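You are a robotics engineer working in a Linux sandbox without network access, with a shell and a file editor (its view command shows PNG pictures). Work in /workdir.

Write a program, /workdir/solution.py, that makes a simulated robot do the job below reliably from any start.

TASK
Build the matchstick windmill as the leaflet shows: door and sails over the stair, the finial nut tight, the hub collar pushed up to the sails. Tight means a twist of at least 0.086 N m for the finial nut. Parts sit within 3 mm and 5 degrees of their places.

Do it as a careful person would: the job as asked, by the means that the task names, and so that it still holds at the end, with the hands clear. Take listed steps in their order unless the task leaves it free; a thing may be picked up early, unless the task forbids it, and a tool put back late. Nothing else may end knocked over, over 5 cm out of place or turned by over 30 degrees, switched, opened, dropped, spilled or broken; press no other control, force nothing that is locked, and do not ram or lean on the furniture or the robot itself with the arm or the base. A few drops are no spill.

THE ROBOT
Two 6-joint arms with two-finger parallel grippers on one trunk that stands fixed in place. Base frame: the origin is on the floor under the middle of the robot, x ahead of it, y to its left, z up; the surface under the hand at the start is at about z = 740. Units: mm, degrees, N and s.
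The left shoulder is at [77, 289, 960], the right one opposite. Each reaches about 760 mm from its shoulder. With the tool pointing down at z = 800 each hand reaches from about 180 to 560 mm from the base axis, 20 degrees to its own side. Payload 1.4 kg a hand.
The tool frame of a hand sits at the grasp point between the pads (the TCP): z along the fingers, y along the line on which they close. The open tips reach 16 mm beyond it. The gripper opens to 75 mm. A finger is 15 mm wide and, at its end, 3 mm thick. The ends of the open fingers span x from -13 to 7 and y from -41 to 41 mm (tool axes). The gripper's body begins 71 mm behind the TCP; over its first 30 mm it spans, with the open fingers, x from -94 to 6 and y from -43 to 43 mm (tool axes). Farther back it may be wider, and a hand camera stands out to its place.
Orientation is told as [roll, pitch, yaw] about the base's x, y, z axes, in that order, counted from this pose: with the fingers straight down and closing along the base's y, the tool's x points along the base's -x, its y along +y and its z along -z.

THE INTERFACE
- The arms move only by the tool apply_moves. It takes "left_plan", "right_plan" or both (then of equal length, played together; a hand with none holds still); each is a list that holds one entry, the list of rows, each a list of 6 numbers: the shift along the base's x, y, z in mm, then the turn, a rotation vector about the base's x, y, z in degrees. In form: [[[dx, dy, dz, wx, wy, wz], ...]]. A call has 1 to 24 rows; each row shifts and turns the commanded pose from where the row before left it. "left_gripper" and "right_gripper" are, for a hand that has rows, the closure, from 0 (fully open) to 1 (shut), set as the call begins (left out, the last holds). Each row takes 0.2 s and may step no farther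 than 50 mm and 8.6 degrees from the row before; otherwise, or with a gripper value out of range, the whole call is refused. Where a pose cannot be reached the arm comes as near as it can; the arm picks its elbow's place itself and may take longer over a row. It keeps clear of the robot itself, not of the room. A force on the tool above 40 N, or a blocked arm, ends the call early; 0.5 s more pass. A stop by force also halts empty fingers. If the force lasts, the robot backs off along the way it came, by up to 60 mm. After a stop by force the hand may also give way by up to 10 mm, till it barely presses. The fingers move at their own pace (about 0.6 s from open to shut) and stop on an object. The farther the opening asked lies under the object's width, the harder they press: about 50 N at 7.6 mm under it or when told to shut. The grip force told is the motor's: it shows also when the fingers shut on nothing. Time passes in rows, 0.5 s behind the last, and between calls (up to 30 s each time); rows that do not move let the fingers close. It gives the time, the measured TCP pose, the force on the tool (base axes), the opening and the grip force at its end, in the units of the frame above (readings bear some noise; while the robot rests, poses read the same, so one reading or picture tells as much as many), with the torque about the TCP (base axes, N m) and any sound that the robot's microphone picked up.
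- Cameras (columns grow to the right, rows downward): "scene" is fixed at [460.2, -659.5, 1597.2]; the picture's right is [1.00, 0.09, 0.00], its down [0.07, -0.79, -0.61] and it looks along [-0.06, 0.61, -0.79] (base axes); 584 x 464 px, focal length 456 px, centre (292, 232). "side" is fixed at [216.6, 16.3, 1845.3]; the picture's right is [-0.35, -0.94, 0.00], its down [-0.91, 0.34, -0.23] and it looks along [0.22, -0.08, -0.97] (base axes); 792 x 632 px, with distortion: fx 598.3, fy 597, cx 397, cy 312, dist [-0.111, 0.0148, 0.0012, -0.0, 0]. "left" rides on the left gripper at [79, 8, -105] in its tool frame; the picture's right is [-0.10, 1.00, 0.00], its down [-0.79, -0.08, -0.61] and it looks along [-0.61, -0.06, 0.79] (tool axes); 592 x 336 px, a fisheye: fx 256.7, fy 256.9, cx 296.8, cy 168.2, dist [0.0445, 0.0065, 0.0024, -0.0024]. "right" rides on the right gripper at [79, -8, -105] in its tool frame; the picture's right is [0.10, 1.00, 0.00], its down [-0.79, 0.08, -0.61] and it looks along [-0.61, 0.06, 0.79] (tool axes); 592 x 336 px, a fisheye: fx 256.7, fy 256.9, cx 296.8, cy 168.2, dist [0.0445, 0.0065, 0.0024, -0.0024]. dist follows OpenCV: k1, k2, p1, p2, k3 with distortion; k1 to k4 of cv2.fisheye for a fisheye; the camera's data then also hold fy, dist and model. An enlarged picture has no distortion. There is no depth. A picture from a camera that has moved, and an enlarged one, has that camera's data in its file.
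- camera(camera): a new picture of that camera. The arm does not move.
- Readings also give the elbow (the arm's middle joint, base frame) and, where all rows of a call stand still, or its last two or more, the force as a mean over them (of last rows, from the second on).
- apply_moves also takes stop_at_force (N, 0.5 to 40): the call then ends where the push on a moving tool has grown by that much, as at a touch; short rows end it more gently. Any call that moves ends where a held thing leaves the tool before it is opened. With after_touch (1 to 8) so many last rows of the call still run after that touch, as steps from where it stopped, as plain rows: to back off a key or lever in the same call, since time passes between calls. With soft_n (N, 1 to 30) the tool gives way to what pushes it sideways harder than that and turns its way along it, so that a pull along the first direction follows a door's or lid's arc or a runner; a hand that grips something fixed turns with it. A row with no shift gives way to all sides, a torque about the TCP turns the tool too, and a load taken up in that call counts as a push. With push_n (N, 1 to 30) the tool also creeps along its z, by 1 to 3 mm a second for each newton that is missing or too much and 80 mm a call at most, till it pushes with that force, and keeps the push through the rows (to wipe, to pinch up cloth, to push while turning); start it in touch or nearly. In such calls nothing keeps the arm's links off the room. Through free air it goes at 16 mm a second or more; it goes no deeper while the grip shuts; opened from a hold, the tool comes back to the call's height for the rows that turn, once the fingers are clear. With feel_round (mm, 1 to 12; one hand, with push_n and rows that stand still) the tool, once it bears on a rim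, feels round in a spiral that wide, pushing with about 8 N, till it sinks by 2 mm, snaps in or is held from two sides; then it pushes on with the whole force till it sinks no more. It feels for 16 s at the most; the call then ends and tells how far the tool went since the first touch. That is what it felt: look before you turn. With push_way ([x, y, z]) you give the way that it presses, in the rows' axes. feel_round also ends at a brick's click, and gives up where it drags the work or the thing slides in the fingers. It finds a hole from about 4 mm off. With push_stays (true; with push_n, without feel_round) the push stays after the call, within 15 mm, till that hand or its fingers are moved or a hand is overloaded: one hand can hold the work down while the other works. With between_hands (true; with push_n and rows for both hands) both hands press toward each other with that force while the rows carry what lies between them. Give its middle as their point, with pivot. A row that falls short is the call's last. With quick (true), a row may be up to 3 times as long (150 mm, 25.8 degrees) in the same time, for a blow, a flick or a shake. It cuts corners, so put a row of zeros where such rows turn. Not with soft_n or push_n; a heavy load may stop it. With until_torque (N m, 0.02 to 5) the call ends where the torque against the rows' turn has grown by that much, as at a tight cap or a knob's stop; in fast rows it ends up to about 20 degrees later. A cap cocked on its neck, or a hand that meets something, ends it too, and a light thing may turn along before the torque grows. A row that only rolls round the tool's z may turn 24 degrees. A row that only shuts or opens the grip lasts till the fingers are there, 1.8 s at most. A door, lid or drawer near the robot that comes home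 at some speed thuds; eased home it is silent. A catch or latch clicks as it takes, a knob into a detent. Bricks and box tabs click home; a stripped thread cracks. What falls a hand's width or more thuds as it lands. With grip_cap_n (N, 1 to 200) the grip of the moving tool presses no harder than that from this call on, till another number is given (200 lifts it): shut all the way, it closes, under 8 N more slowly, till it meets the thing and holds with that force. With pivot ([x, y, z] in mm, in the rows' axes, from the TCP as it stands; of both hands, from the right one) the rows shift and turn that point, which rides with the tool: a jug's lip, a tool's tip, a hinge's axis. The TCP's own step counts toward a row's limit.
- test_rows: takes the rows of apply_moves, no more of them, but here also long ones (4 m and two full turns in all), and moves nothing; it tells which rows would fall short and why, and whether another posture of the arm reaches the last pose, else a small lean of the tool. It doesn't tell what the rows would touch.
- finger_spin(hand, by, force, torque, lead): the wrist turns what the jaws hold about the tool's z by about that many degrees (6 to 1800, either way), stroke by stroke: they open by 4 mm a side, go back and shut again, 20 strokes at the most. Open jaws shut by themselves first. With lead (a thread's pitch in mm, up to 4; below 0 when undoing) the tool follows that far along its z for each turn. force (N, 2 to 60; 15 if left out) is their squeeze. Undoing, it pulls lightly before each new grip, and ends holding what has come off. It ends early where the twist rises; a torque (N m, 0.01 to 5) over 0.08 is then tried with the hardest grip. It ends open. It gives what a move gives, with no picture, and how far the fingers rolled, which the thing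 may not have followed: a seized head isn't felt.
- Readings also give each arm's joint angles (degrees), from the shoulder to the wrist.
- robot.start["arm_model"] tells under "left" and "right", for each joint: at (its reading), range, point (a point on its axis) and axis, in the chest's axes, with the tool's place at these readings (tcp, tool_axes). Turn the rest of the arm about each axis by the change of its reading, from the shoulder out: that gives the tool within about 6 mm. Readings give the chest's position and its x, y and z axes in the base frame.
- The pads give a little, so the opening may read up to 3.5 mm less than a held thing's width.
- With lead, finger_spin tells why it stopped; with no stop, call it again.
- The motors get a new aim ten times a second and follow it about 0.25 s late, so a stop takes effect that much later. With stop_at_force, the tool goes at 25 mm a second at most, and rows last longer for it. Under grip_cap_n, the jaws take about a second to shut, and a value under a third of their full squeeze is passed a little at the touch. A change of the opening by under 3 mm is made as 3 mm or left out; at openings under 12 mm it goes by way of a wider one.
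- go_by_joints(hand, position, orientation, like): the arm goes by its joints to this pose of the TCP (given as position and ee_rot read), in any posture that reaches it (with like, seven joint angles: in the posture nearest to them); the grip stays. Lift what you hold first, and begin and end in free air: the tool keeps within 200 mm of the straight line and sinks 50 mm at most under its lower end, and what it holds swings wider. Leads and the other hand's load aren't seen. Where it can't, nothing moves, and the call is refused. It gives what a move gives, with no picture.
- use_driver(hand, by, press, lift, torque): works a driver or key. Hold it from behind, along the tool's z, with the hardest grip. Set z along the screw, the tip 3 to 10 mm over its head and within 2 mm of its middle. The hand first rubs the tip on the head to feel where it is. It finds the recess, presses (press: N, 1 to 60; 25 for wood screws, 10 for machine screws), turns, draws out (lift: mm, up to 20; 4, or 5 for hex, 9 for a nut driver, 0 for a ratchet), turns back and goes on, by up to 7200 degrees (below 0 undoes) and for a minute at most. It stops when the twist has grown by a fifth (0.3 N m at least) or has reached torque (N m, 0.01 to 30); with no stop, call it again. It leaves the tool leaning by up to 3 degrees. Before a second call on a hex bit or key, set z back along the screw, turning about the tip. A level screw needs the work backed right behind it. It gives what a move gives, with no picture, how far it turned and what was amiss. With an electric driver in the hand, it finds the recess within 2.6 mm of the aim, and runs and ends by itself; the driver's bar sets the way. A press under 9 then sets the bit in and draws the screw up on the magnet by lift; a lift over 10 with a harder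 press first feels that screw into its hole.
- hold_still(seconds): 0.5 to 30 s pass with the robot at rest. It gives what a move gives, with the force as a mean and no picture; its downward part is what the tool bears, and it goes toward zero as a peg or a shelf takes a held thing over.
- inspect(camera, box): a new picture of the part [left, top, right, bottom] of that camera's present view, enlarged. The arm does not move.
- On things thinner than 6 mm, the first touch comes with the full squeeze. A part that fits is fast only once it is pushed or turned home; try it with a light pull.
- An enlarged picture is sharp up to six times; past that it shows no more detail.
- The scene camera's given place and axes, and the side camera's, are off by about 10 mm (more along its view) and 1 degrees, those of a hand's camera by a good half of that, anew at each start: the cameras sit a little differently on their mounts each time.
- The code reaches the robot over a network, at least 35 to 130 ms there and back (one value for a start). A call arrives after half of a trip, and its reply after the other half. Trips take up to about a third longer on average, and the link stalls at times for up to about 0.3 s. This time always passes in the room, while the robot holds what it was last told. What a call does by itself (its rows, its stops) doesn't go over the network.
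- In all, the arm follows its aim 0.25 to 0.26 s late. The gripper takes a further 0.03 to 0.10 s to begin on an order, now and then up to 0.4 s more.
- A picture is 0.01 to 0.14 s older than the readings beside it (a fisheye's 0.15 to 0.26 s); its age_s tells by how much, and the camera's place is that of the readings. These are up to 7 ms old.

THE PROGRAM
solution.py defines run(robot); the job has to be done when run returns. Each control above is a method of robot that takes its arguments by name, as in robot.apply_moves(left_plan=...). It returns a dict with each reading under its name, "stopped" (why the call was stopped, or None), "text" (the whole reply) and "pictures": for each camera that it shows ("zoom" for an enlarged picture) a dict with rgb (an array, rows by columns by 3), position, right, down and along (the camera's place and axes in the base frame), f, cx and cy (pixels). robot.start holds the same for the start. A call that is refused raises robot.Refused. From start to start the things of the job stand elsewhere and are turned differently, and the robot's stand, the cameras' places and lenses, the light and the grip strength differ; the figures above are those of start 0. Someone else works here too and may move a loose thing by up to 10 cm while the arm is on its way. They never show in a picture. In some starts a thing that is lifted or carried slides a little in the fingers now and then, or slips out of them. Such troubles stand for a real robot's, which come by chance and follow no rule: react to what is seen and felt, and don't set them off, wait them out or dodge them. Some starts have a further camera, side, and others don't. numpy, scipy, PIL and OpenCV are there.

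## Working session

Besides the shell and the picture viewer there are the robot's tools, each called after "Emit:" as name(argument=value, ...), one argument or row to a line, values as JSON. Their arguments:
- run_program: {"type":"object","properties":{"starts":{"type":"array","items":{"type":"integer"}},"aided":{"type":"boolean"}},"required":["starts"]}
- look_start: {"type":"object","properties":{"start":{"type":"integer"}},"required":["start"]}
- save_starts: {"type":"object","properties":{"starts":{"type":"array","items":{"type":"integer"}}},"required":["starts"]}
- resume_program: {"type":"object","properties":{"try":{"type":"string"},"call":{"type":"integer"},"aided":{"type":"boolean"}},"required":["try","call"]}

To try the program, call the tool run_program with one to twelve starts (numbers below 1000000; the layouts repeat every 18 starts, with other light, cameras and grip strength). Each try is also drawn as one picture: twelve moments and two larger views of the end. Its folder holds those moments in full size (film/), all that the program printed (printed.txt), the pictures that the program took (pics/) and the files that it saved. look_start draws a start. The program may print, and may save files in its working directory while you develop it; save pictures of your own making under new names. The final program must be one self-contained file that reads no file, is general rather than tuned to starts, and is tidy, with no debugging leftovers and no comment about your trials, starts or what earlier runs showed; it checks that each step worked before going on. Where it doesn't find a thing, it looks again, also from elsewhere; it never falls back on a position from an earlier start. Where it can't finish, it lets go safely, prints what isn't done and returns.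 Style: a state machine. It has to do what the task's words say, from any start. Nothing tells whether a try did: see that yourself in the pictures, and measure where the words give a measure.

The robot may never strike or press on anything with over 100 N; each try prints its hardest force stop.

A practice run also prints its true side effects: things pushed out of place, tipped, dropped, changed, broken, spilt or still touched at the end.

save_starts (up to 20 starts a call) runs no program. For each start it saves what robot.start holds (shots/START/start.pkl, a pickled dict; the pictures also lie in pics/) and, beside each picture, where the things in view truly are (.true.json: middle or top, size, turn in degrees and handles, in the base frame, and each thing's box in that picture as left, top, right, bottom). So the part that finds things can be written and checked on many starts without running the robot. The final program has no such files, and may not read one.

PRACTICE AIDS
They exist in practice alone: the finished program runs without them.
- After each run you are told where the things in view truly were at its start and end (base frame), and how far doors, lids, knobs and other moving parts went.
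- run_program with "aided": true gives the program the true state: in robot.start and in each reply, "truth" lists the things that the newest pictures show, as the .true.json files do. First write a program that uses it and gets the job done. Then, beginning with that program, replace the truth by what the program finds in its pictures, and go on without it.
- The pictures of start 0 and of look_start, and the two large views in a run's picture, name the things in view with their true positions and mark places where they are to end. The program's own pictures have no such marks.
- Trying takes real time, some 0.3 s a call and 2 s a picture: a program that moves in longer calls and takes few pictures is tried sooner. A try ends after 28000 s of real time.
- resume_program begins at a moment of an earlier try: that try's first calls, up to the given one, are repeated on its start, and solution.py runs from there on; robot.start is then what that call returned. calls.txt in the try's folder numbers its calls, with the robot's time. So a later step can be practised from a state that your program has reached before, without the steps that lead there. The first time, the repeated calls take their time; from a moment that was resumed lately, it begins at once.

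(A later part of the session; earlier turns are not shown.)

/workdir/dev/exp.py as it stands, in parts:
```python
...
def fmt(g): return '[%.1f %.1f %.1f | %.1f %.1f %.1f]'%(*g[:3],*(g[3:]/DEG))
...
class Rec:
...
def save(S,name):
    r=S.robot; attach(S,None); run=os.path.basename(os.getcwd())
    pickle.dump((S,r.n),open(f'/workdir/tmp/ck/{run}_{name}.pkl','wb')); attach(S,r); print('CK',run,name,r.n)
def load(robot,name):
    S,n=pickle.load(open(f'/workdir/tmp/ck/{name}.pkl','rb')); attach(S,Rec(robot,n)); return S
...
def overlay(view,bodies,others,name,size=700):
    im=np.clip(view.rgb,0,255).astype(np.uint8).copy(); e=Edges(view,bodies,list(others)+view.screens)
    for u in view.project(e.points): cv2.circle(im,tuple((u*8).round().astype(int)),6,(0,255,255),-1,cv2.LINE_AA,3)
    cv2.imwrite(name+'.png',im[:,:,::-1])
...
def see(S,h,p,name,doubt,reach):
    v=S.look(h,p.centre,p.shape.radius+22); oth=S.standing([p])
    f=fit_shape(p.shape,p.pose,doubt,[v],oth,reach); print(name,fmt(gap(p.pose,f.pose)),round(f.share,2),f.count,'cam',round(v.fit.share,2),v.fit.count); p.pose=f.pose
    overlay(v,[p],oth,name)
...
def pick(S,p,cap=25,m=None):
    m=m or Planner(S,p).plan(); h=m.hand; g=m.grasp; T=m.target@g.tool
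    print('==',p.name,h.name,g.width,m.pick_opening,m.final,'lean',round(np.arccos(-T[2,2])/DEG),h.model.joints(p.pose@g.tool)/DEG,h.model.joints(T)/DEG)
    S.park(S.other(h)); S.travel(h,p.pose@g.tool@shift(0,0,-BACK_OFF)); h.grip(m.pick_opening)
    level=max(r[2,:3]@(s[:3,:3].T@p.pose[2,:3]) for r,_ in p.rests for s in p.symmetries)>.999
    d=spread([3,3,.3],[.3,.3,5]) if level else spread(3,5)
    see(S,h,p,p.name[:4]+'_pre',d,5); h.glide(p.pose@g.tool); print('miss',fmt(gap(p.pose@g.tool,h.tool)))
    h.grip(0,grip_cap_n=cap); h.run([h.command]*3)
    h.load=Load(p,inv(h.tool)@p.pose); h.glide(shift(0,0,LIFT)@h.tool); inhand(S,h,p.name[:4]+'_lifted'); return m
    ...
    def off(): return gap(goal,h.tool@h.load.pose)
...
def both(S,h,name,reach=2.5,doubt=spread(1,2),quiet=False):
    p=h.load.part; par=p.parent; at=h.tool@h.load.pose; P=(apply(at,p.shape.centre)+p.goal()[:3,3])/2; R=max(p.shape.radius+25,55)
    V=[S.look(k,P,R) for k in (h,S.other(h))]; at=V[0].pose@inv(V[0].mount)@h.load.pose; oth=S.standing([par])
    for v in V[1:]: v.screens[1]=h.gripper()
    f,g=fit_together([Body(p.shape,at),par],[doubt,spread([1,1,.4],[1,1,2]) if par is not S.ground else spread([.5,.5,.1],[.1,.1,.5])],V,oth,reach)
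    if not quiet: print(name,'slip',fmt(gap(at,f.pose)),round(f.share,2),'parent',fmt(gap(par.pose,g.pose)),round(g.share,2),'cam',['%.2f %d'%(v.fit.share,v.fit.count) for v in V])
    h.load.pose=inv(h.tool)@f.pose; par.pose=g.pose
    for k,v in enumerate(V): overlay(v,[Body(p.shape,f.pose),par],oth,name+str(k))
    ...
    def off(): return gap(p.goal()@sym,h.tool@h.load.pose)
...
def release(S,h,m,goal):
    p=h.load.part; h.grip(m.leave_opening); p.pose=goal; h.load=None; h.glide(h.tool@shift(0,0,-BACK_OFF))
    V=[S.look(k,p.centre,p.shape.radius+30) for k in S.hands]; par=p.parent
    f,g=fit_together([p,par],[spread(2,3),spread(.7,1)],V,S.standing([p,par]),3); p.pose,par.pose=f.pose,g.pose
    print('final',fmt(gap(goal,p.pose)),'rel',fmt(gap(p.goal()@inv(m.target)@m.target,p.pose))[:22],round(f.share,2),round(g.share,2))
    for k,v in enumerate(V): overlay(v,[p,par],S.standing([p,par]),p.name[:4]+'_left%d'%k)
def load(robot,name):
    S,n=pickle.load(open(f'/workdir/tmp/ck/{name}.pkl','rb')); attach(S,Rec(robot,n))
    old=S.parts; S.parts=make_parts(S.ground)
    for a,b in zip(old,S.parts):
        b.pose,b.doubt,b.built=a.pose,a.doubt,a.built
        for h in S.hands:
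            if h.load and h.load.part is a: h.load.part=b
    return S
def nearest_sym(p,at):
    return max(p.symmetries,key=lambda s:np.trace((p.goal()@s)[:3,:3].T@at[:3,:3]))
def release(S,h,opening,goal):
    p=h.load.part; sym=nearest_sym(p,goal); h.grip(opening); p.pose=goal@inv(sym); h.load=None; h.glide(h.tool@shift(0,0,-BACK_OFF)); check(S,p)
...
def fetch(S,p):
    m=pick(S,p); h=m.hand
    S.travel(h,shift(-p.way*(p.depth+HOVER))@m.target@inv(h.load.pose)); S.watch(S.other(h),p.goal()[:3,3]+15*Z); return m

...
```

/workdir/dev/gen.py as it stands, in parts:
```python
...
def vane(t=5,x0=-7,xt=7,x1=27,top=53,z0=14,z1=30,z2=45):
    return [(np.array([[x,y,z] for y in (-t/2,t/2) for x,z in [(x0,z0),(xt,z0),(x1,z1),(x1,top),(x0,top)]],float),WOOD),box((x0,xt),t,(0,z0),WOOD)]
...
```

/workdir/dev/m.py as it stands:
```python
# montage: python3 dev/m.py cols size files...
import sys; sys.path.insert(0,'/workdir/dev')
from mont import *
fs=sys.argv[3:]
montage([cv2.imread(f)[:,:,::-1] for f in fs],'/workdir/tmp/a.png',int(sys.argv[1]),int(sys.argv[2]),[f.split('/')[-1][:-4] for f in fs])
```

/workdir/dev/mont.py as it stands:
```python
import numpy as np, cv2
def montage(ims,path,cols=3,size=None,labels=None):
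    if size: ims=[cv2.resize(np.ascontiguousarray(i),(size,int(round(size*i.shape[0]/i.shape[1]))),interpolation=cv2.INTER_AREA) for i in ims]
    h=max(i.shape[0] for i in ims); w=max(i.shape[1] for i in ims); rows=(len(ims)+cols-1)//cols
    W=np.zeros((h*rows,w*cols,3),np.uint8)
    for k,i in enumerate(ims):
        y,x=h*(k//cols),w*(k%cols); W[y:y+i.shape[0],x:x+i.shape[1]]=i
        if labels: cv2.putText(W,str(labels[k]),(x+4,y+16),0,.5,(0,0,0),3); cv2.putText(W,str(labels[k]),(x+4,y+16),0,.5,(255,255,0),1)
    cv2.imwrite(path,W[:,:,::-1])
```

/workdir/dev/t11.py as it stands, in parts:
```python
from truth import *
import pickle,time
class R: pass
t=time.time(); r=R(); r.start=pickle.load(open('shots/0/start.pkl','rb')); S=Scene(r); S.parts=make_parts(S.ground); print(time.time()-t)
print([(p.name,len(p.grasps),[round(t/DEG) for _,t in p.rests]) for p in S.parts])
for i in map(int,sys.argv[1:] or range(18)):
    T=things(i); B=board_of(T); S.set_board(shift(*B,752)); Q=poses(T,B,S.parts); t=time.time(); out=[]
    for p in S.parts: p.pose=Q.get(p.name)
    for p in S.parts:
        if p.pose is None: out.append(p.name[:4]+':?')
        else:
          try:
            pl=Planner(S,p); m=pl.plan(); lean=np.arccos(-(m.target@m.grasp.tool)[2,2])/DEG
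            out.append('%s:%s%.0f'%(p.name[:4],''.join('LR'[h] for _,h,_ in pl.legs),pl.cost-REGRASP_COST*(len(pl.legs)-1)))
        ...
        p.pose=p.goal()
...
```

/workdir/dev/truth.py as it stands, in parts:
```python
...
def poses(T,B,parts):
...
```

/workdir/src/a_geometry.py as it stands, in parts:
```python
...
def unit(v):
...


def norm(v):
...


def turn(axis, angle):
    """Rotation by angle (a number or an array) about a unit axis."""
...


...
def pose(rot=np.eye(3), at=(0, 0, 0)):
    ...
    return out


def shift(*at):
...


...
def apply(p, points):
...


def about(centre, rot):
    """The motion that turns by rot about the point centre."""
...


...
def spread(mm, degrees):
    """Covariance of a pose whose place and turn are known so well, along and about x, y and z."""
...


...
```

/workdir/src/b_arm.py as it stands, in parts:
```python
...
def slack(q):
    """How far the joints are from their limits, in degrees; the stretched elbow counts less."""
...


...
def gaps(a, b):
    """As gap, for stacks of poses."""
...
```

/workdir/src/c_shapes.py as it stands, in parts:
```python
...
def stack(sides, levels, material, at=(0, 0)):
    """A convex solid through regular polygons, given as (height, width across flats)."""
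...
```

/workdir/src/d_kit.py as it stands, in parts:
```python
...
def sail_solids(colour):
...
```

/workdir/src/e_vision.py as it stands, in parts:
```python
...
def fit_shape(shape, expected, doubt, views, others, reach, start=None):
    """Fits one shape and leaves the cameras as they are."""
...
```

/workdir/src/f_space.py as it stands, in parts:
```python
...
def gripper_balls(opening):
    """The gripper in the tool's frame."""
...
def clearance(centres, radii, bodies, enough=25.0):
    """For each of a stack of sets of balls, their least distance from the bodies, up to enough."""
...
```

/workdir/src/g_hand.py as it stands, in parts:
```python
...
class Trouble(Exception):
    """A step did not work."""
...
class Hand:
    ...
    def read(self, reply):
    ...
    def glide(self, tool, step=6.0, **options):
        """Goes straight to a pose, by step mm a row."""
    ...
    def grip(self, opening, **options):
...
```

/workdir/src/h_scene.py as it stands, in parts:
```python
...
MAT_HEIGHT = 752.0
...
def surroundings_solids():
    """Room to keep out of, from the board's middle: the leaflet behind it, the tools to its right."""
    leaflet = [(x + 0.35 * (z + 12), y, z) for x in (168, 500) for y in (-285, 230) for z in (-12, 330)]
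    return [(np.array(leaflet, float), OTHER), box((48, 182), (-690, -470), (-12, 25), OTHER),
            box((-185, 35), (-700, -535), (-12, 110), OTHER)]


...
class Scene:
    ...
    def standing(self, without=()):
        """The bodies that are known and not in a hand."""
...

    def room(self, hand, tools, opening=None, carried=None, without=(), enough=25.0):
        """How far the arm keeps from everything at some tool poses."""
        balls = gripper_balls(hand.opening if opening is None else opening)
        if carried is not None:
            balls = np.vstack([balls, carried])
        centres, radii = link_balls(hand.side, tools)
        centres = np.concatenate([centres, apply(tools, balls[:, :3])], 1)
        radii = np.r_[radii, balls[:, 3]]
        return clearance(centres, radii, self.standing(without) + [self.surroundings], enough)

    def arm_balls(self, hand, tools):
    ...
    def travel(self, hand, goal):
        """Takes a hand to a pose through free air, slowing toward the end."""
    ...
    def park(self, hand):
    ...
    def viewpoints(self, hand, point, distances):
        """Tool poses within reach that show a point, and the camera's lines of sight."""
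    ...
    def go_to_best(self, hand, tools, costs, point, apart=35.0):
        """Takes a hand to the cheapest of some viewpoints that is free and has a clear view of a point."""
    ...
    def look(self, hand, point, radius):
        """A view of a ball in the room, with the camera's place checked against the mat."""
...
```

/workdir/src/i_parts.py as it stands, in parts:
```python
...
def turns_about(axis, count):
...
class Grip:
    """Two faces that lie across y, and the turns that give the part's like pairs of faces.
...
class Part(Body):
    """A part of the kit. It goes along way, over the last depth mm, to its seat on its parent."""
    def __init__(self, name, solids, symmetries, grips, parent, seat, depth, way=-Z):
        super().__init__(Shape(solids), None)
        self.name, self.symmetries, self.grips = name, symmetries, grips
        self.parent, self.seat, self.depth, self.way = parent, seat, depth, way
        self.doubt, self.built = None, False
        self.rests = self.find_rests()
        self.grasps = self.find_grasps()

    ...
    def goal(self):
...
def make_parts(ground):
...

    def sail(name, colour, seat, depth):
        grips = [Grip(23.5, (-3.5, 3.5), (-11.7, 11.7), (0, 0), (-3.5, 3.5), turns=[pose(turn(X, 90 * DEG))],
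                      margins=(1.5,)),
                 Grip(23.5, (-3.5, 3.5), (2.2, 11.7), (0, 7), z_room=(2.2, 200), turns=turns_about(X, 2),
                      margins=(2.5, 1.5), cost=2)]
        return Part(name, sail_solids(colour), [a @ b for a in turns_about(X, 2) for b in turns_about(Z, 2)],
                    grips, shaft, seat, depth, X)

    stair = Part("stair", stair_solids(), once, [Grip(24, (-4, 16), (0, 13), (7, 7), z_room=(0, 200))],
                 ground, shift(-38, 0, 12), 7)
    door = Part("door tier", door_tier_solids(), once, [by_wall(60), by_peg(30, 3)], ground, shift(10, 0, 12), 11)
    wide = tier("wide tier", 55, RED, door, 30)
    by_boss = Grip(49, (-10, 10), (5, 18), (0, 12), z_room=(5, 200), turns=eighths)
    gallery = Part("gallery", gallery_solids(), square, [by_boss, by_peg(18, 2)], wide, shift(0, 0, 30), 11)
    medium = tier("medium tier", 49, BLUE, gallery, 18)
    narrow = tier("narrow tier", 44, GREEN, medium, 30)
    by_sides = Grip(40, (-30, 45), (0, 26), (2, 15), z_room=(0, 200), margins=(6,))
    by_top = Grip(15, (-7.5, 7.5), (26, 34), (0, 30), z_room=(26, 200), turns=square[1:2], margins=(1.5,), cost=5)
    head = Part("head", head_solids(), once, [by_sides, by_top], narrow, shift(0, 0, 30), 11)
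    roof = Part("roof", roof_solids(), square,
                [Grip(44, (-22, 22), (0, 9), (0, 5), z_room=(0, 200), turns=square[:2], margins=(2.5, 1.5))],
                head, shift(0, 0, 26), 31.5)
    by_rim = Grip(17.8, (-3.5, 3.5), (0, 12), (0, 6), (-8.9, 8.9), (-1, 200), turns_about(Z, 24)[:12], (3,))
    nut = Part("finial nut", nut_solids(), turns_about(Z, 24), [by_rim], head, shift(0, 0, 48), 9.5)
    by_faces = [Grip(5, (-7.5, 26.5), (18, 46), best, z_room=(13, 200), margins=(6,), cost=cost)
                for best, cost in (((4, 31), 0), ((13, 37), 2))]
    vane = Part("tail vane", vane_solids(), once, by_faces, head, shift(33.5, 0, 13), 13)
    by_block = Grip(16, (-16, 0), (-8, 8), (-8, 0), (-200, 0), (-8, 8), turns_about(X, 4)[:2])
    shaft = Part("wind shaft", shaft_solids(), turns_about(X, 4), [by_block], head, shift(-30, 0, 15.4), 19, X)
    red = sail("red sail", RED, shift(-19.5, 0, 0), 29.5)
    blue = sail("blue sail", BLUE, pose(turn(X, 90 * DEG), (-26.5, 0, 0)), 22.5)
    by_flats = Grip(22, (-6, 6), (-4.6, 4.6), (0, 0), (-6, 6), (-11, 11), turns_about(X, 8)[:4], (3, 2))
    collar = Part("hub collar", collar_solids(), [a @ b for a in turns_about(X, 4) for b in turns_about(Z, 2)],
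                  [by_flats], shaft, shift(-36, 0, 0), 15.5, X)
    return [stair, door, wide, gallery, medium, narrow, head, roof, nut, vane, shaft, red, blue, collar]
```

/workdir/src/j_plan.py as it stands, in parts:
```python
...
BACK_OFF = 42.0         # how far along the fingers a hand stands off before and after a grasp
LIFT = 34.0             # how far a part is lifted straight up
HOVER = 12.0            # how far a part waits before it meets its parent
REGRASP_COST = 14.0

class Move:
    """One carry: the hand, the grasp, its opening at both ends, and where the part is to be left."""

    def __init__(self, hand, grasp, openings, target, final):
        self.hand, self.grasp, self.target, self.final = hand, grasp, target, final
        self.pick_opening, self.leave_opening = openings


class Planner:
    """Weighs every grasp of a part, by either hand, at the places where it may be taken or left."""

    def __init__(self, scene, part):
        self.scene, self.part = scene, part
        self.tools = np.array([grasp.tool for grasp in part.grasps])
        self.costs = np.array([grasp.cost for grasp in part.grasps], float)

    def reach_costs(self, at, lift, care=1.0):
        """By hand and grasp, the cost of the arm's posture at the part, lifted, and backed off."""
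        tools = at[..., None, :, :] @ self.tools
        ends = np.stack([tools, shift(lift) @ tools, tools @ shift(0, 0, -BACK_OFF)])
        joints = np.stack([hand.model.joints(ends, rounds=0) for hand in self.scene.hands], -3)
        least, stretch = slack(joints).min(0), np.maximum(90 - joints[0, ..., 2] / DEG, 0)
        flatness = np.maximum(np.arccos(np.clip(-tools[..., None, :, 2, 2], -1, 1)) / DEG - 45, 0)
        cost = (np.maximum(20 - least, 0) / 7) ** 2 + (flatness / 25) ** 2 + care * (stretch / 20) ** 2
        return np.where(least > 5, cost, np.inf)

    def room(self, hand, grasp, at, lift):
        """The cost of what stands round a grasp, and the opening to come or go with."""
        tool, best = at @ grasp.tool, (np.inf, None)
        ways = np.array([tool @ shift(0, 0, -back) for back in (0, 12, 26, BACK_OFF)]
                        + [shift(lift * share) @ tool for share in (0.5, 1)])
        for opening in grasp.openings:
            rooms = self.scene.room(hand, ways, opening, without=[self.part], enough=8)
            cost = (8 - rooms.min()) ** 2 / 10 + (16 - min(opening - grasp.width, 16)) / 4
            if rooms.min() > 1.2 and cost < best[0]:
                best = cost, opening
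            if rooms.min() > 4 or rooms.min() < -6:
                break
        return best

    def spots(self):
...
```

View /workdir/tmp/a.png

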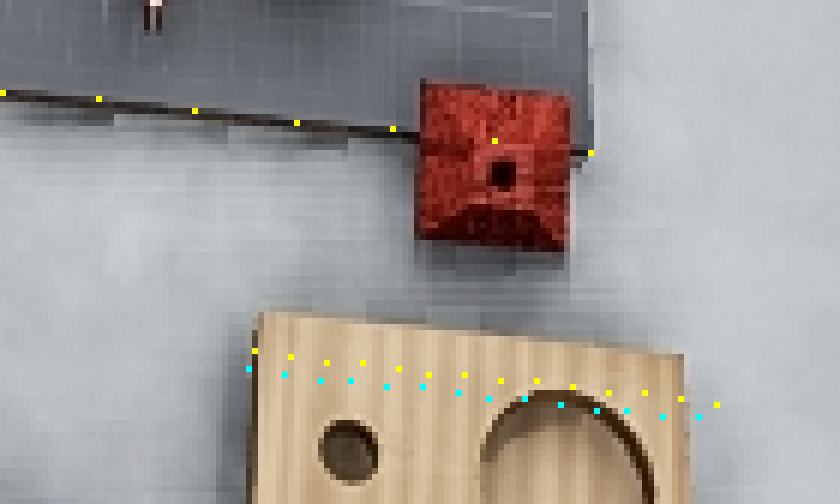

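```bash
cd /workdir; export OMP_NUM_THREADS=1 OPENBLAS_NUM_THREADS=1; python3 - <<'E'
s=open('src/h_scene.py').read()
s=s.replace("box((48, 182), (-690, -470), (-12, 25), OTHER)","box((48, 174), (-690, -478), (-12, 10), OTHER)")
s=s.replace('''        radii = np.r_[radii, balls[:, 3]]
        return clearance(centres, radii, self.standing(without) + [self.surroundings], enough)
''','''        tips = np.r_[0 * radii, (balls[:, 2] > 5) * (balls[:, 3] == 0) * brush]
        radii = np.r_[radii, balls[:, 3]]
        things = self.standing([self.board, *without]) + [self.surroundings]
        return np.minimum(clearance(centres, radii, things, enough),
                          clearance(centres, radii - tips, [self.board], enough))
''')
s=s.replace('''without=(), enough=25.0):
        """How far the arm keeps from everything at some tool poses."""''','''without=(), enough=25.0, brush=0.0):
        """How far the arm keeps from everything at some tool poses; the tips may come nearer the mat by brush."""''')
open('src/h_scene.py','w').write(s)

s=open('src/i_parts.py').read()
a=s.index('    def sail(name'); b=s.index('    stair = Part(')
s=s[:a]+'''    def sail(name, colour, seat, depth):
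        blades = [end @ pose(turn(Z, 90 * DEG)) for end in turns_about(X, 2)]
        grips = [Grip(5, (21.3, 65.9), (-11.8, 11.8), (y, 0), (18, 200), (-11.8, 11.8), blades, (4,), cost)
                 for y, cost in ((35, 0), (52, 1))]
        grips.append(Grip(23.5, (-3.5, 3.5), (-11.7, 11.7), (0, 0), (-3.5, 3.5), turns=[pose(turn(X, 90 * DEG))],
                          margins=(1.5, 0.4)))
        return Part(name, sail_solids(colour), [a @ b for a in turns_about(X, 2) for b in turns_about(Z, 2)],
                    grips, shaft, seat, depth, X)

'''+s[b:]
s=s.replace("z_room=(0, 200), turns=square[:2], margins=(2.5, 1.5))]","z_room=(0, 200), turns=square[:2], margins=(0.4,))]")
s=s.replace("[Grip(24, (-4, 16), (0, 13), (7, 7), z_room=(0, 200))]","[Grip(24, (-4, 16), (0, 13), (7, 7), z_room=(0, 200), margins=(4, 2))]")
open('src/i_parts.py','w').write(s)

s=open('src/j_plan.py').read()
a=s.index('class Move:')
s=s[:a]+'''class Move:
    """One carry: the hand, the grasp, its opening at both ends, and the part's pose there."""

    def __init__(self, hand, grasp, openings, source, target, final):
        self.hand, self.grasp, self.source, self.target, self.final = hand, grasp, source, target, final
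        self.pick_opening, self.leave_opening = openings


class Place:
    """A pose at which a part may be taken or left, the way out of it, and how much less it is liked."""

    def __init__(self, at, out=LIFT * Z, cost=0.0, care=1.0, askew=False):
        self.pose, self.out, self.cost, self.care, self.askew = at, out, cost, care, askew


class Planner:
    """Weighs every grasp of a part, by either hand, at the places where it may be taken or left."""

    def __init__(self, scene, part, held=None):
        self.scene, self.part = scene, part
        self.grasps = part.grasps + ([held] if held else [])
        self.tools = np.array([grasp.tool for grasp in self.grasps])
        self.costs = np.array([grasp.cost for grasp in self.grasps], float)
        self.checked = {}

    def reach_costs(self, place):
        """By hand and grasp, the cost of the arm's posture at the part, on the way out, and backed off."""
        tools = place.pose @ self.tools
        usable = np.flatnonzero(tools[:, 2, 2] < 0.45)
        tools, costs = tools[usable], np.full((2, len(tools)), np.inf)
        ends = np.stack([tools, shift(place.out) @ tools, tools @ shift(0, 0, -BACK_OFF)])
        joints = np.stack([hand.model.joints(ends, rounds=0) for hand in self.scene.hands], -3)
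        least, stretch = slack(joints).min(0), np.maximum(90 - joints[0, ..., 2] / DEG, 0)
        flatness = np.maximum(np.arccos(np.clip(-tools[:, 2, 2], -1, 1)) / DEG - 45, 0)
        cost = (np.maximum(20 - least, 0) / 7) ** 2 + (flatness / 25) ** 2 + place.care * (stretch / 20) ** 2
        costs[:, usable] = np.where(least > 5, cost + place.cost, np.inf)
        return costs

    def room(self, hand, grasp, place):
        """The cost of what stands round a grasp, and the opening to come or go with."""
        tool, best = place.pose @ grasp.tool, (np.inf, None)
        ways = np.array([tool @ shift(0, 0, -back) for back in (0, 12, 26, BACK_OFF)]
                        + [shift(place.out * share) @ tool for share in (0.5, 1)])
        for opening in grasp.openings:
            least = self.scene.room(hand, ways, opening, without=[self.part], enough=8, brush=5).min()
            if place.askew:
                balls = gripper_balls(opening)
                least = min(least, clearance(apply(ways[:4], balls[:, :3]), balls[:, 3], [self.part], 8).min())
            cost = (8 - least) ** 2 / 10 + (16 - min(opening - grasp.width, 16)) / 4
            if least > 1.2 and cost < best[0]:
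                best = cost, opening
            if least > 4 or least < -6:
                break
        return best

    def sources(self):
        """The part's pose, and those into which the closing fingers would turn it."""
        part = self.part
        places = [Place(part.pose)]
        if part.pose[2, 3] < MAT_HEIGHT + 30 and not part.in_holder:
            places += [Place(about(part.centre, turn(Z, angle * DEG)) @ part.pose, cost=abs(angle) / 2.5, askew=True)
                       for angle in (-20, -10, 10, 20)]
        return places

    def goals(self):
        part = self.part
        return [Place(part.goal() @ s, -(part.depth + HOVER) * part.way, care=3) for s in part.symmetries]

    def spots(self):
        """Places where the part could be left on the mat for another grasp, by the way it rests."""
        part, board = self.part, self.scene.board.pose
        half = BOARD_SIZE / 2 - min(part.shape.radius, 45) - 8
        points = np.array([(x, y, 0) for x in np.linspace(-half[0], half[0], 7)
                           for y in np.linspace(-half[1], half[1], 25)])
        points = apply(board, points)
        others = self.scene.standing([part, self.scene.board])
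        column = points[:, None] + np.outer([5, 25, 50], Z)
        room = np.minimum(clearance(column, np.zeros(3), others, 130) - part.shape.radius, 45)
        chosen = []
        for k in np.argsort((points[:, 0] - points[:, 0].min()) / 12 - room):
            if room[k] > 8 and all(norm(points[k] - other) > 75 for other in chosen):
                chosen.append(points[k])
        return [[Place(pose(turn(Z, yaw * DEG), point) @ rest, cost=(max(20 - tilt / DEG, 0) / 6) ** 2)
                 for point in chosen[:12] for yaw in range(0, 360, 30)]
                for rest, tilt in part.rests if tilt > part.least_tilt]

    def floor_costs(self, at):
        """By grasp, the cost of meeting the mat on which the part lies."""
        lowest = [(apply(at @ g.tool, balls[:, :3])[:, 2] - balls[:, 3]).min() - MAT_HEIGHT
                  for g in self.grasps for balls in [gripper_balls(g.openings[-1])]]
        return np.where(np.array(lowest) > -1, 0, np.inf)

    def plan(self, holder=None, shunned=()):
        """The first move of the cheapest way to the seat; shunned are (hand, grasp) that failed."""
        hands = self.scene.hands
        sources, goals = [Place(None)] if holder else self.sources(), self.goals()
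        places = sources + goals
        table = np.array([np.full((2, len(self.tools)), np.inf) if place.pose is None else self.reach_costs(place)
                          for place in places])
        if holder:
            table[0, hands.index(holder), -1] = 0
            self.checked[0, hands.index(holder), len(self.tools) - 1] = None
        for hand, grasp in shunned:
            alike = norm(gaps(self.tools, grasp.tool[None]) * [1, 1, 1, 40, 40, 40]) < 12
            table[:len(sources), hands.index(hand), alike] += 5

        def check(k, h, g):
            """Adds the cost of the room round a grasp, once; tells whether that was new."""
            if (k, h, g) in self.checked:
                return False
            cost, self.checked[k, h, g] = self.room(hands[h], self.grasps[g], places[k])
            table[k, h, g] += cost
            return cost > 0

        for regrasps in (0, 3):
            while True:
                self.cost, self.legs = self.cheapest(table, len(sources), len(sources + goals), regrasps)
                if not any([check(k, h, g) for ends, h, g in self.legs for k in ends]):
                    break
            if regrasps or self.cost < REGRASP_COST + 6:
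                break
            for spots in filter(None, self.spots()):
                floor = self.floor_costs(spots[0].pose)
                table = np.concatenate([table, [self.reach_costs(spot) + floor for spot in spots]])
                places += spots
        if not self.legs:
            raise Trouble(f"no hand can take the {self.part.name} to its place")
        (first, last), h, g = self.legs[0]
        return Move(hands[h], self.grasps[g], (self.checked[first, h, g], self.checked[last, h, g]),
                    places[first].pose, places[last].pose, places[last] in goals)

    def cheapest(self, table, goals, spots, regrasps):
        """The least cost from a source to a goal, and the carries: their two places, hand and grasp.

        The table's rows are sources, from goals on goals, and from spots on spots.
        """
        flat = table.reshape(len(table), -1)
        live = np.flatnonzero(np.isfinite(flat[goals:]).any(0))
        flat, own = flat[:, live], np.tile(self.costs, table.shape[1])[live]
        onward = np.full(len(table), np.inf)
        onward[goals:spots], stages = 0, []
        for _ in range(regrasps + 1 if len(live) else 0):
            ends = (flat + onward[:, None]).argmin(0)
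            totals = flat + (flat[ends, np.arange(len(ends))] + onward[ends] + own)
            stages.append((ends, totals.argmin(1)))
            onward[spots:] = totals[spots:].min(1) + REGRASP_COST
        if not stages or not np.isfinite(totals[:goals].min()):
            return np.inf, []
        legs, place = [], totals[:goals].min(1).argmin()
        for ends, choices in stages[::-1]:
            choice = choices[place]
            legs.append(((place, ends[choice]), *divmod(live[choice], len(self.costs))))
            place = ends[choice]
            if place < spots:
                break
        return totals[:goals].min(), legs
'''
open('src/j_plan.py','w').write(s)
s=open('src/i_parts.py').read()
s=s.replace("        self.doubt, self.built = None, False\n","        self.doubt, self.built, self.in_holder, self.least_tilt = None, False, False, 15 * DEG\n")
s=s.replace("    return [stair, door, wide,","    nut.least_tilt = vane.least_tilt = 7 * DEG\n    vane.in_holder = blue.in_holder = True\n    return [stair, door, wide,")
open('src/i_parts.py','w').write(s)
s=open('dev/exp.py').read()
s=s.replace("S.travel(h,p.pose@g.tool@shift(0,0,-BACK_OFF)); h.grip(m.pick_opening)","skew=inv(p.pose)@m.source; S.travel(h,m.source@g.tool@shift(0,0,-BACK_OFF)); h.grip(m.pick_opening)")
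s=s.replace("see(S,h,p,p.name[:4]+'_pre',d,5); h.glide","see(S,h,p,p.name[:4]+'_pre',d,5); p.pose=p.pose@skew; h.glide")
open('dev/exp.py','w').write(s)
E
cat > dev/plans.sh <<'E'
export OMP_NUM_THREADS=1 OPENBLAS_NUM_THREADS=1; cd /workdir
python3 dev/t11.py 0 2 3 4 5 6 9 12 14 > tmp/o1.txt 2>&1 & python3 dev/t11.py 1 7 8 10 11 13 15 16 17 > tmp/o2.txt 2>&1; wait; tail -q -n +3 tmp/o1.txt tmp/o2.txt | sed 's/door.*narr:[LR0-9]*//' | sort -n
E
bash dev/plans.sh
```

```text
0 [474.  30.] 1s stai:L5  head:R3 roof:R13 fini:R17 tail:R9 wind:R5 red :R7 blue:L3 hub :R4
1 [474.  30.] 1s stai:LL6  head:L15 roof:L4 fini:R9 tail:R9 wind:R5 red :R4 blue:L3 hub :R4
2 [374.  80.] 2s stai:LL4  head:L1 roof:R5 fini:R6 tail:R6 wind:L5 red :L3 blue:L2 hub :R9
3 [374. 180.] 4s stai:L3  head:FAIL roof:RL7 fini:L8 tail:L14 wind:L5 red :FAIL blue:L2 hub :L5
4 [374.  30.] 1s stai:L3  head:R2 roof:R6 fini:R5 tail:R3 wind:L5 red :L5 blue:R2 hub :R4
5 [474.  80.] 2s stai:LL5  head:R18 roof:R14 fini:R7 tail:RLL22 wind:L5 red :R20 blue:L2 hub :R8
6 [424. 180.] 1s stai:L6  head:L5 roof:R16 fini:R8 tail:RL20 wind:L5 red :R6 blue:L3 hub :L6
7 [424. 180.] 2s stai:L3  head:L1 roof:L6 fini:L7 tail:RLL19 wind:L5 red :L3 blue:L3 hub :L6
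8 [474.  80.] 3s stai:L19  head:RL5 roof:R11 fini:R22 tail:RR23 wind:L5 red :L3 blue:L2 hub :R8
9 [474. 130.] 7s stai:L9  head:R23 roof:L4 fini:RL23 tail:RLL27 wind:L7 red :L3 blue:L2 hub :R13
10 [524. 180.] 3s stai:LL5  head:FAIL roof:RL13 fini:L6 tail:FAIL wind:L5 red :LL25 blue:R11 hub :L9
11 [474. 230.] 4s stai:L16  head:L3 roof:L4 fini:FAIL tail:FAIL wind:L5 red :L12 blue:R9 hub :L4
12 [474. 130.] 4s stai:LL5  head:LL13 roof:RL8 fini:R18 tail:RLL22 wind:L5 red :R18 blue:L2 hub :R13
13 [424.  80.] 1s stai:L4  head:R4 roof:R10 fini:R7 tail:R11 wind:L6 red :L2 blue:L2 hub :R8
14 [374. 180.] 2s stai:L18  head:L4 roof:RL9 fini:FAIL tail:L14 wind:L5 red :L6 blue:L2 hub :L5
15 [474. 130.] 3s stai:L4  head:L2 roof:R21 fini:L10 tail:RLL22 wind:L5 red :R17 blue:L2 hub :R13
16 [424.  80.] 2s stai:L8  head:R8 roof:L5 fini:L6 tail:R11 wind:L5 red :FAIL blue:L2 hub :R8
17 [474.  30.] 1s stai:L5  head:R15 roof:L7 fini:R6 tail:R9 wind:R5 red :FAIL blue:L3 hub :R4
```

Emit:
resume_program(
  try="024_start0",
  call=343,
)

```text
start 0: the program ran to its end; ended at 655 s after 136 calls; force stops 0; side effects: none; picture: runs/026_start0/film.png
truly, at the start (base frame, mm): door tier middle [522.0, 294.0, 772.0], turned -36.0 degrees; wide tier middle [306.0, 31.0, 768.0], turned -115.0 degrees; mill gallery middle [343.0, 188.0, 766.0], turned 92.0 degrees; medium tier middle [562.0, 138.0, 772.0], turned -32.0 degrees; narrow tier middle [513.0, 434.0, 772.0], turned -128.0 degrees; door stair middle [599.0, 263.0, 758.0], turned -99.0 degrees; mill head middle [529.0, -172.0, 781.0], turned -40.0 degrees; mill roof middle [594.0, -401.0, 759.0], turned 0.0 degrees; tail vane middle [543.0, -335.0, 778.0], turned -90.0 degrees; wind shaft middle [401.0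, -110.0, 760.0], turned -90.0 degrees; sail arm middle [493.0, -302.0, 764.0], turned -94.0 degrees; sail arm middle [374.0, -245.0, 818.0], turned 178.0 degrees; hub collar middle [374.0, -340.0, 763.0], turned -90.0 degrees; finial nut middle [557.0, -95.0, 761.0], turned -7.0 degrees; rubbing cork middle [319.0, -532.0, 771.0], turned -90.0 degrees; burnisher middle [389.0, -532.0, 779.0], turned -90.0 degrees
truly, at the end (base frame, mm): door tier middle [499.0, 31.0, 784.0], turned -89.0 degrees; wide tier middle [498.0, 31.0, 814.0], turned 1.0 degrees; mill gallery middle [499.0, 31.0, 838.0], turned 1.0 degrees; medium tier middle [499.0, 31.0, 862.0], turned 1.0 degrees; narrow tier middle [500.0, 30.0, 892.0], turned -179.0 degrees; door stair middle [451.0, 31.0, 770.0], turned -91.0 degrees; mill head middle [507.0, 30.0, 930.0], turned -89.0 degrees; mill roof middle [594.0, -401.0, 759.0], turned 0.0 degrees; tail vane middle [544.0, -335.0, 778.0], turned -90.0 degrees; wind shaft middle [456.0, 30.0, 915.0], turned -90.0 degrees; sail arm middle [450.0, 30.0, 915.0], turned -90.0 degrees; sail arm middle [443.0, 30.0, 915.0], turned 3.0 degrees; hub collar middle [431.0, 29.0, 914.0], turned -90.0 degrees; finial nut middle [557.0, -98.0, 760.0], turned -90.0 degrees; mill ground middle [489.0, 30.0, 763.0], turned -90.0 degrees; windmill kit board middle [474.0, 30.0, 759.0], turned -90.0 degrees
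0.76 114 open 4.4
CK 026_start0 blu 399
 peck J4 [ 0.82 -0.31  0.6 ] n6 [-25.4 1.0 -1.6 | -1.6 0.4 -0.6] [-17.2 -2.2 2.5 | -2.5 -1.8 -0.6] seen [-16.5 -2.0 2.6 | -2.4 -2.1 -1.3] parent [0.0 0.0 0.1 | -0.0 0.0 0.0] slip [0.7 0.3 0.2 | 0.0 -0.3 -0.7]
 push 14.5 [-14.1 -0.7 -1.6 | -0.3 0.0 -0.1] seen [-14.3 -0.2 -1.9 | 0.2 0.6 0.2] parent [-0.1 0.2 -0.1 | -0.1 -0.4 0.0] slip [-0.3 0.6 -0.6 | 0.4 0.3 0.4] [-3.4  1.  -0.5]
 push 4 [-4.8 0.9 -1.8 | 0.1 0.1 0.3] seen [-4.6 -0.0 -0.7 | -0.7 0.9 0.4] parent [-0.2 0.1 -0.1 | 0.3 -0.9 -0.3] slip [-0.0 -0.7 0.6 | -0.5 -0.1 -0.1] [-4.6  0.  -1.1]
 push 0 [0.2 0.2 -0.9 | -0.2 -0.0 0.0] seen [-0.2 -0.1 -0.1 | -0.6 0.7 0.2] parent [0.2 -0.0 -0.1 | 0.3 -0.7 -0.2] slip [-0.2 -0.3 0.3 | -0.1 -0.0 0.0] [-4.8 -0.3 -0.8]
 push -2 [0.5 -0.1 -0.3 | -0.2 0.2 0.0] seen [-0.2 -0.2 0.0 | -0.3 0.8 0.4] parent [0.6 -0.0 0.0 | 0.1 -0.5 -0.0] slip [-0.1 -0.2 0.1 | -0.0 0.0 0.4] [-4.6  1.4 -0.4]
final rel [-0.1 -0.3 -0.2 | -0.1 -0.4 -0.5] parent moved [0.3 -0.1 0.3 | -0.2 0.1 -0.1] 0.65 0.84
== hub collar right 22 38 True lean 42 [-10.4   15.92 154.87 -30.31  82.44  -5.63] [ 48.31  29.67  85.24  34.61 118.26  42.63]
hub _pre [0.8 0.1 -0.0 | 0.0 -0.0 0.2] 0.76 63 cam 0.76 56
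miss [-0.7 -0.4 -1.0 | -0.0 0.2 -0.4]
hub _lifted slip [0.4 -0.7 -0.6 | 0.3 0.4 0.2] 0.67 40 cam 0.76 84 open 21.3
CK 026_start0 hub 447
 peck J1 [ 1.02 -1.13 -0.  ] n4 [-20.6 5.8 -0.3 | 1.5 1.0 1.3] [-11.4 -4.2 -0.2 | 1.6 0.9 -0.3] seen [-11.2 -2.7 -0.8 | 1.4 -0.1 -1.5] parent [-0.0 -0.8 0.3 | 0.0 0.8 1.2] slip [0.1 0.0 0.0 | -0.2 -0.3 -0.0]
 push 11 [-12.9 1.0 -0.7 | 0.0 0.3 0.3] seen [-12.8 1.1 -0.7 | 0.0 0.5 0.3] parent [-0.2 -0.1 0.0 | -0.0 -0.1 0.2] slip [-0.1 -0.1 -0.0 | -0.0 0.1 0.2] [-2.2 -3.9 -1.5]
 push 8 [-9.1 -0.0 0.3 | 0.1 0.0 0.0] seen [-8.9 0.9 0.0 | 0.1 -0.1 -0.6] parent [-0.2 -0.5 0.2 | -0.0 0.4 0.5] slip [0.0 0.0 0.1 | -0.0 0.2 -0.1] [-2.  -2.3 -0.5]
 push 5 [-4.4 -0.1 0.3 | 0.1 0.0 -0.2] seen [-4.4 0.6 -0.0 | 0.1 -0.1 -0.6] parent [-0.0 -0.4 0.1 | -0.1 0.2 0.4] slip [-0.0 0.0 -0.0 | -0.0 0.1 0.0] [-3.4 -3.7 -1.2]
 push 2 [-2.2 0.3 0.6 | 0.1 -0.1 -0.0] seen [-2.3 0.8 0.1 | 0.0 -0.2 -1.0] parent [0.2 -0.5 0.2 | -0.0 0.2 0.8] slip [0.2 0.0 -0.1 | 0.0 0.0 -0.2] [-3.4 -2.6 -1. ]
 push 0 [-0.3 -0.4 0.2 | 0.2 0.2 0.1] seen [0.1 0.4 -0.5 | 0.4 -0.1 -0.9] parent [0.1 -0.3 0.2 | -0.1 0.4 0.4] slip [0.5 0.2 -0.3 | 0.2 0.1 -0.6] [-2.8 -4.3 -1.4]
final rel [-2.6 0.1 -0.5 | 0.2 -0.7 0.3] parent moved [-0.1 -0.2 0.0 | -0.1 0.1 0.3] 0.77 0.84
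CK 026_start0 end 479
```

```bash
cd /workdir; head -n 14 runs/026_start0/printed.txt | cut -c1-200; export OMP_NUM_THREADS=1; python3 dev/m.py 4 400 runs/026_start0/{red\ _hover0,red\ _hover1,blue_hover0,blue_hover1,hub\ _hover0,hub\ _hover1,hub\ _left0,hub\ _left1}.png
cat > solution.py <<'E'
import sys; sys.path.insert(0,'/workdir/dev')
from exp import *
@guarded
def run(robot):
    S=load(robot,'023_start0_head_on'); p=S.parts[7]
    m=fetch(S,p); h=m.hand; save(S,'roof'); sym=nearest_sym(p,h.tool@h.load.pose)
    for up in (36,26,18,12,8,4,0,-2):
        rest0=p.parent.pose
        h.glide(shift(0,0,up)@p.goal()@sym@inv(h.load.pose),3); a=gap(p.goal()@sym,h.tool@h.load.pose); both(S,h,'roof%d_'%up,quiet=True)
        print(up,fmt(a),'seen',fmt(gap(p.goal()@sym,h.tool@h.load.pose)),fmt(gap(rest0,p.parent.pose)),h.force)
    save(S,'roof_down')
E
```

```text
== red sail right 5 21 True lean 50 [ -7.68  52.06  84.54  48.13  38.73 -93.03] [ 34.93  37.84  75.96  31.25  49.17 -41.75]
red _pre [0.2 -0.6 0.0 | 0.0 0.1 0.1] 0.61 195 cam 0.56 137
miss [-0.1 0.5 -1.3 | -0.1 -0.2 0.3]
red _lifted slip [-1.1 -0.7 0.2 | -0.5 4.0 0.3] 0.64 108 cam 0.73 133 open 4.4
CK 026_start0 red 355
 peck J1 [ 1.17 -1.19 -0.  ] n7 [-30.2 1.1 0.0 | 2.5 -2.6 0.1] [-26.7 -2.9 0.7 | 2.5 -2.6 -0.5] seen [-26.3 -3.5 0.4 | 2.3 -4.6 0.3] parent [0.0 0.2 0.1 | 0.0 1.1 -0.9] slip [0.3 -0.1 0.1 | -0.1 -0.8 
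 push 21.5 [-20.6 -0.2 0.7 | 0.4 -0.4 -0.2] seen [-21.6 -0.8 -0.7 | 0.3 0.0 0.4] parent [-0.2 0.2 0.1 | -0.1 0.4 -0.4] slip [-0.5 -0.3 -1.2 | -0.3 0.9 0.1] [-5.  -1.9 -1.1]
 push 4 [-4.1 -0.6 -0.0 | -0.1 0.2 -0.0] seen [-5.0 0.1 0.6 | 0.2 -0.9 0.0] parent [1.2 -0.2 0.2 | -0.1 0.7 -0.0] slip [0.3 0.5 1.3 | 0.4 -0.5 0.1] [-5.8 -2.8 -1.1]
 push 0 [-1.0 -0.1 -1.1 | 0.1 -0.1 0.1] seen [-0.6 -0.6 -1.0 | 0.5 0.1 0.7] parent [-0.0 0.5 0.1 | -0.3 -0.2 -0.6] slip [0.4 0.2 0.2 | 0.1 0.1 0.0] [-5.5 -3.7 -0.8]
 push -2 [1.4 0.3 0.0 | -0.1 0.3 0.0] seen [0.9 -0.3 -0.6 | -0.1 -0.7 0.9] parent [0.5 0.5 0.2 | -0.2 0.7 -1.1] slip [-0.0 0.2 -0.2 | -0.2 -0.4 -0.1] [-3.4 -3.3 -0.8]
final rel [0.0 0.4 -0.2 | 0.5 0.1 0.2] parent moved [0.4 0.3 -0.4 | -0.2 0.0 -0.6] 0.6 0.64
== blue sail left 5 21 True lean 60 [ 53.52  50.08  78.67  -7.1   57.45 -18.4 ] [ 20.23  19.84 100.8   22.86  34.63 -51.65]
blue_pre [0.1 -0.6 0.0 | -1.0 0.0 -0.7] 0.7 178 cam 0.76 140
miss [1.5 0.6 0.1 | -0.2 -0.3 0.4]
```

View /workdir/tmp/a.png

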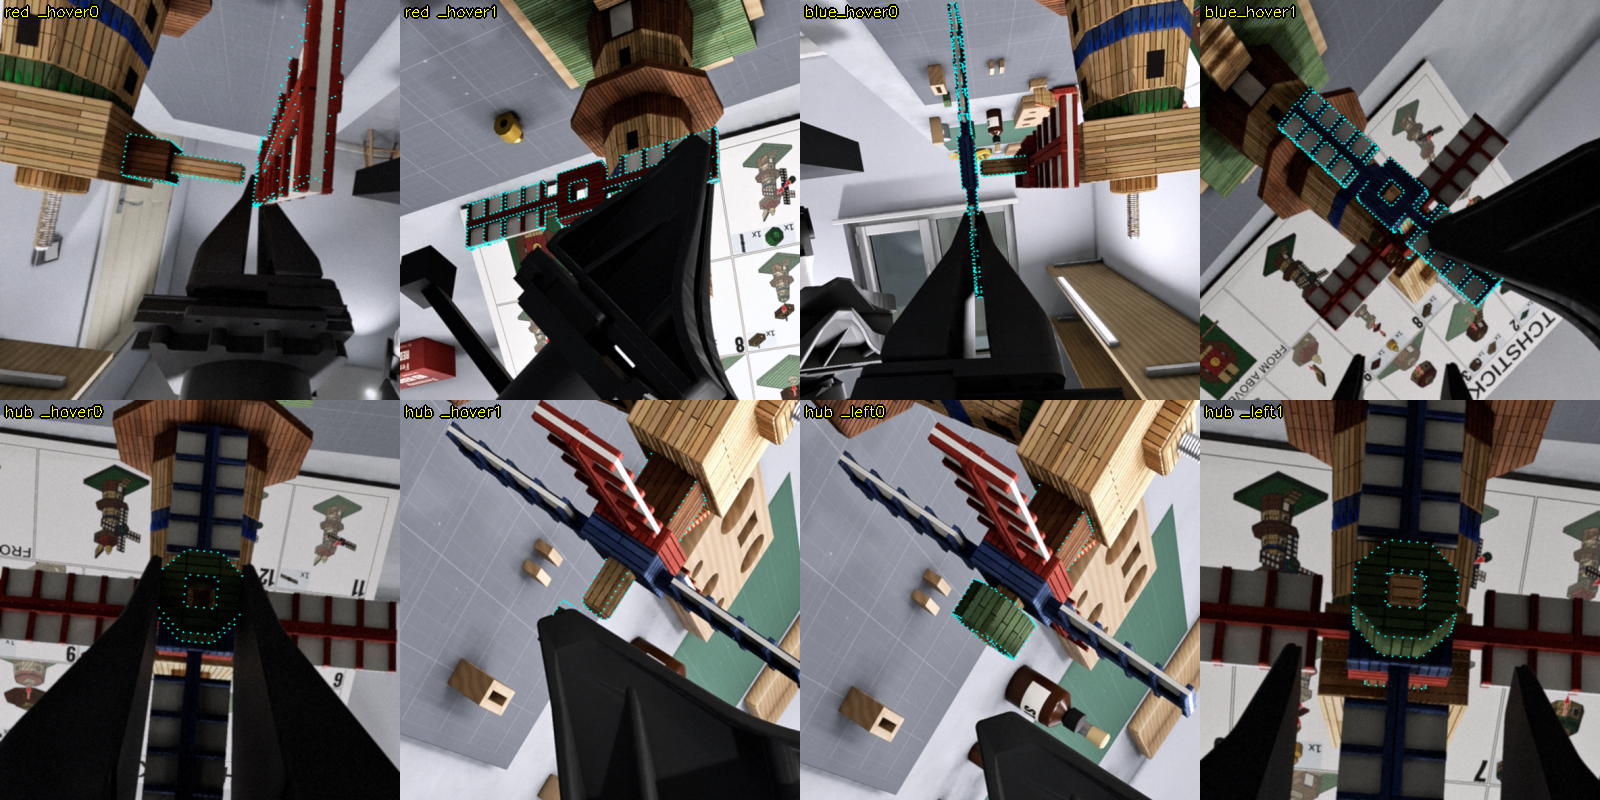

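Emit:
resume_program(
  try="023_start0",
  call=302,
)

```text
start 0: the program ran to its end; ended at 493 s after 42 calls; force stops 0; side effects: mill roof is still touched; picture: runs/027_start0/film.png
truly, at the start (base frame, mm): door tier middle [522.0, 294.0, 772.0], turned -36.0 degrees; wide tier middle [306.0, 31.0, 768.0], turned -115.0 degrees; mill gallery middle [343.0, 188.0, 766.0], turned 92.0 degrees; medium tier middle [562.0, 138.0, 772.0], turned -32.0 degrees; narrow tier middle [513.0, 434.0, 772.0], turned -128.0 degrees; door stair middle [599.0, 263.0, 758.0], turned -99.0 degrees; mill head middle [529.0, -172.0, 781.0], turned -40.0 degrees; mill roof middle [594.0, -401.0, 759.0], turned 0.0 degrees; tail vane middle [543.0, -335.0, 778.0], turned -90.0 degrees; wind shaft middle [401.0, -110.0, 760.0], turned -90.0 degrees; sail arm middle [493.0, -302.0, 764.0], turned -94.0 degrees; sail arm middle [374.0, -245.0, 818.0], turned 178.0 degrees; hub collar middle [374.0, -340.0, 763.0], turned -90.0 degrees; finial nut middle [557.0, -95.0, 761.0], turned -7.0 degrees; rubbing cork middle [319.0, -532.0, 771.0], turned -90.0 degrees; burnisher middle [389.0, -532.0, 779.0], turned -90.0 degrees
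truly, at the end (base frame, mm): door tier middle [498.0, 31.0, 784.0], turned -89.0 degrees; wide tier middle [498.0, 31.0, 814.0], turned 2.0 degrees; mill gallery middle [498.0, 31.0, 838.0], turned 1.0 degrees; medium tier middle [498.0, 31.0, 862.0], turned 1.0 degrees; narrow tier middle [498.0, 31.0, 892.0], turned -179.0 degrees; door stair middle [450.0, 31.0, 770.0], turned -91.0 degrees; mill head middle [506.0, 32.0, 931.0], turned -88.0 degrees; mill roof middle [499.0, 32.0, 939.0], turned 92.0 degrees; tail vane middle [544.0, -335.0, 778.0], turned -90.0 degrees; wind shaft middle [401.0, -110.0, 760.0], turned -90.0 degrees; sail arm middle [493.0, -302.0, 764.0], turned -94.0 degrees; sail arm middle [374.0, -245.0, 818.0], turned 174.0 degrees; hub collar middle [374.0, -340.0, 763.0], turned -90.0 degrees; finial nut middle [557.0, -98.0, 760.0], turned -90.0 degrees; mill ground middle [489.0, 30.0, 763.0], turned -90.0 degrees; windmill kit board middle [474.0, 30.0, 759.0], turned -90.0 degrees
== roof right 44 60 True lean 60 [ -4.15  86.04  13.24  78.56 125.27  87.4 ] [ 45.93  30.12  91.44   7.59 126.03  28.87]
roof_pre [-0.9 0.4 0.9 | -0.0 -0.4 0.0] 1.0 63 cam 0.83 24
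miss [1.0 -1.1 1.1 | 0.0 -0.1 0.2]
roof_lifted slip [0.7 -1.1 -0.8 | -0.1 -2.6 -1.2] 1.0 69 cam 0.33 5 open 43.7
CK 027_start0 roof 317
36 [-0.1 -0.5 34.4 | -0.1 0.2 0.1] seen [0.6 -0.4 34.4 | -0.3 -0.1 0.2] [0.2 0.1 0.0 | 0.2 0.0 -0.1] [0.2 1.4 2. ]
26 [-0.7 -1.0 24.8 | -0.3 0.1 0.1] seen [-0.3 -0.9 24.9 | -0.3 -0.3 -0.2] [0.1 -0.1 -0.0 | -0.0 0.0 -0.0] [0.2 0.2 1.8]
18 [-0.3 0.1 16.0 | -0.1 0.0 0.1] seen [-1.0 0.9 16.7 | 0.2 1.5 -0.0] [0.2 -0.6 -0.3 | -0.3 -0.0 -0.1] [-0.7 -0.1  2.4]
12 [-1.3 -0.4 8.1 | -0.2 0.6 0.1] seen [0.4 -0.7 7.9 | -0.7 -1.7 0.3] [-0.6 0.5 -0.1 | 0.4 0.4 0.3] [ 3.9  4.3 -0.4]
8 [0.4 -1.2 7.7 | 0.1 -0.2 0.0] seen [-1.0 0.7 7.6 | 0.2 1.3 0.6] [-0.1 -0.1 -0.1 | 0.2 -0.3 -0.5] [-3.1 -3.2 -0.6]
4 [-0.7 1.6 5.9 | 0.1 0.2 0.2] seen [0.0 -0.1 5.6 | -0.2 -0.2 -0.1] [-0.5 1.0 0.0 | 0.1 0.2 0.3] [1.9 0.5 0.6]
0 [0.2 0.4 0.8 | -0.0 -0.0 0.1] seen [-0.5 0.4 0.7 | 0.3 -0.9 0.2] [0.4 0.4 0.0 | -0.2 0.1 0.0] [-0.8 -0.5  2.3]
-2 [1.0 0.3 0.7 | 0.2 -0.5 -0.1] seen [0.0 0.4 0.5 | 1.0 -0.8 -0.2] [0.5 0.1 -0.0 | -0.2 0.1 0.1] [-3.5 -3.7  0.4]
CK 027_start0 roof_down 344
```

```bash
cd /workdir
cat > solution.py <<'E'
import sys; sys.path.insert(0,'/workdir/dev')
from exp import *
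@guarded
def run(robot):
    S=load(robot,'027_start0_roof_down'); h=S.hands[1]; release(S,h,60,h.tool@h.load.pose)
    p=S.parts[8]; S.park(S.hands[0]); P=p.centre; tools,sights=S.viewpoints(h,P,(200,)); S.go_to_best(h,tools,unit(sights)[:,2]*3,P)
    v=S.look(h,P,50); best=[]
    for yaw in range(0,360,30):
        for dy in (0,-4):
            at=pose(turn(Z,yaw*DEG),(P[0],P[1]+dy,752))@p.rests[1][0]
            f=fit_shape(p.shape,at,spread([5,5,.2],[.3,.3,20]),[v],S.standing([p]),4); best.append((f.share,yaw,f))
    best.sort(key=lambda a:-a[0]); print([(round(a,2),b) for a,b,_ in best[:6]]); p.pose=best[0][2].pose; overlay(v,[p],S.standing([p]),'nut'); print(p.pose[:3])
    m=fetch(S,p); h=m.hand; save(S,'nut'); both(S,h,'nut_h')
    sym=nearest_sym(p,h.tool@h.load.pose); c=p.goal()[:3,3]
    print([(a,round(float(slack(h.model.joints(about(c,turn(Z,a*DEG))@h.tool))))) for a in range(-120,121,20)])
E
```

```text
(no output)
```

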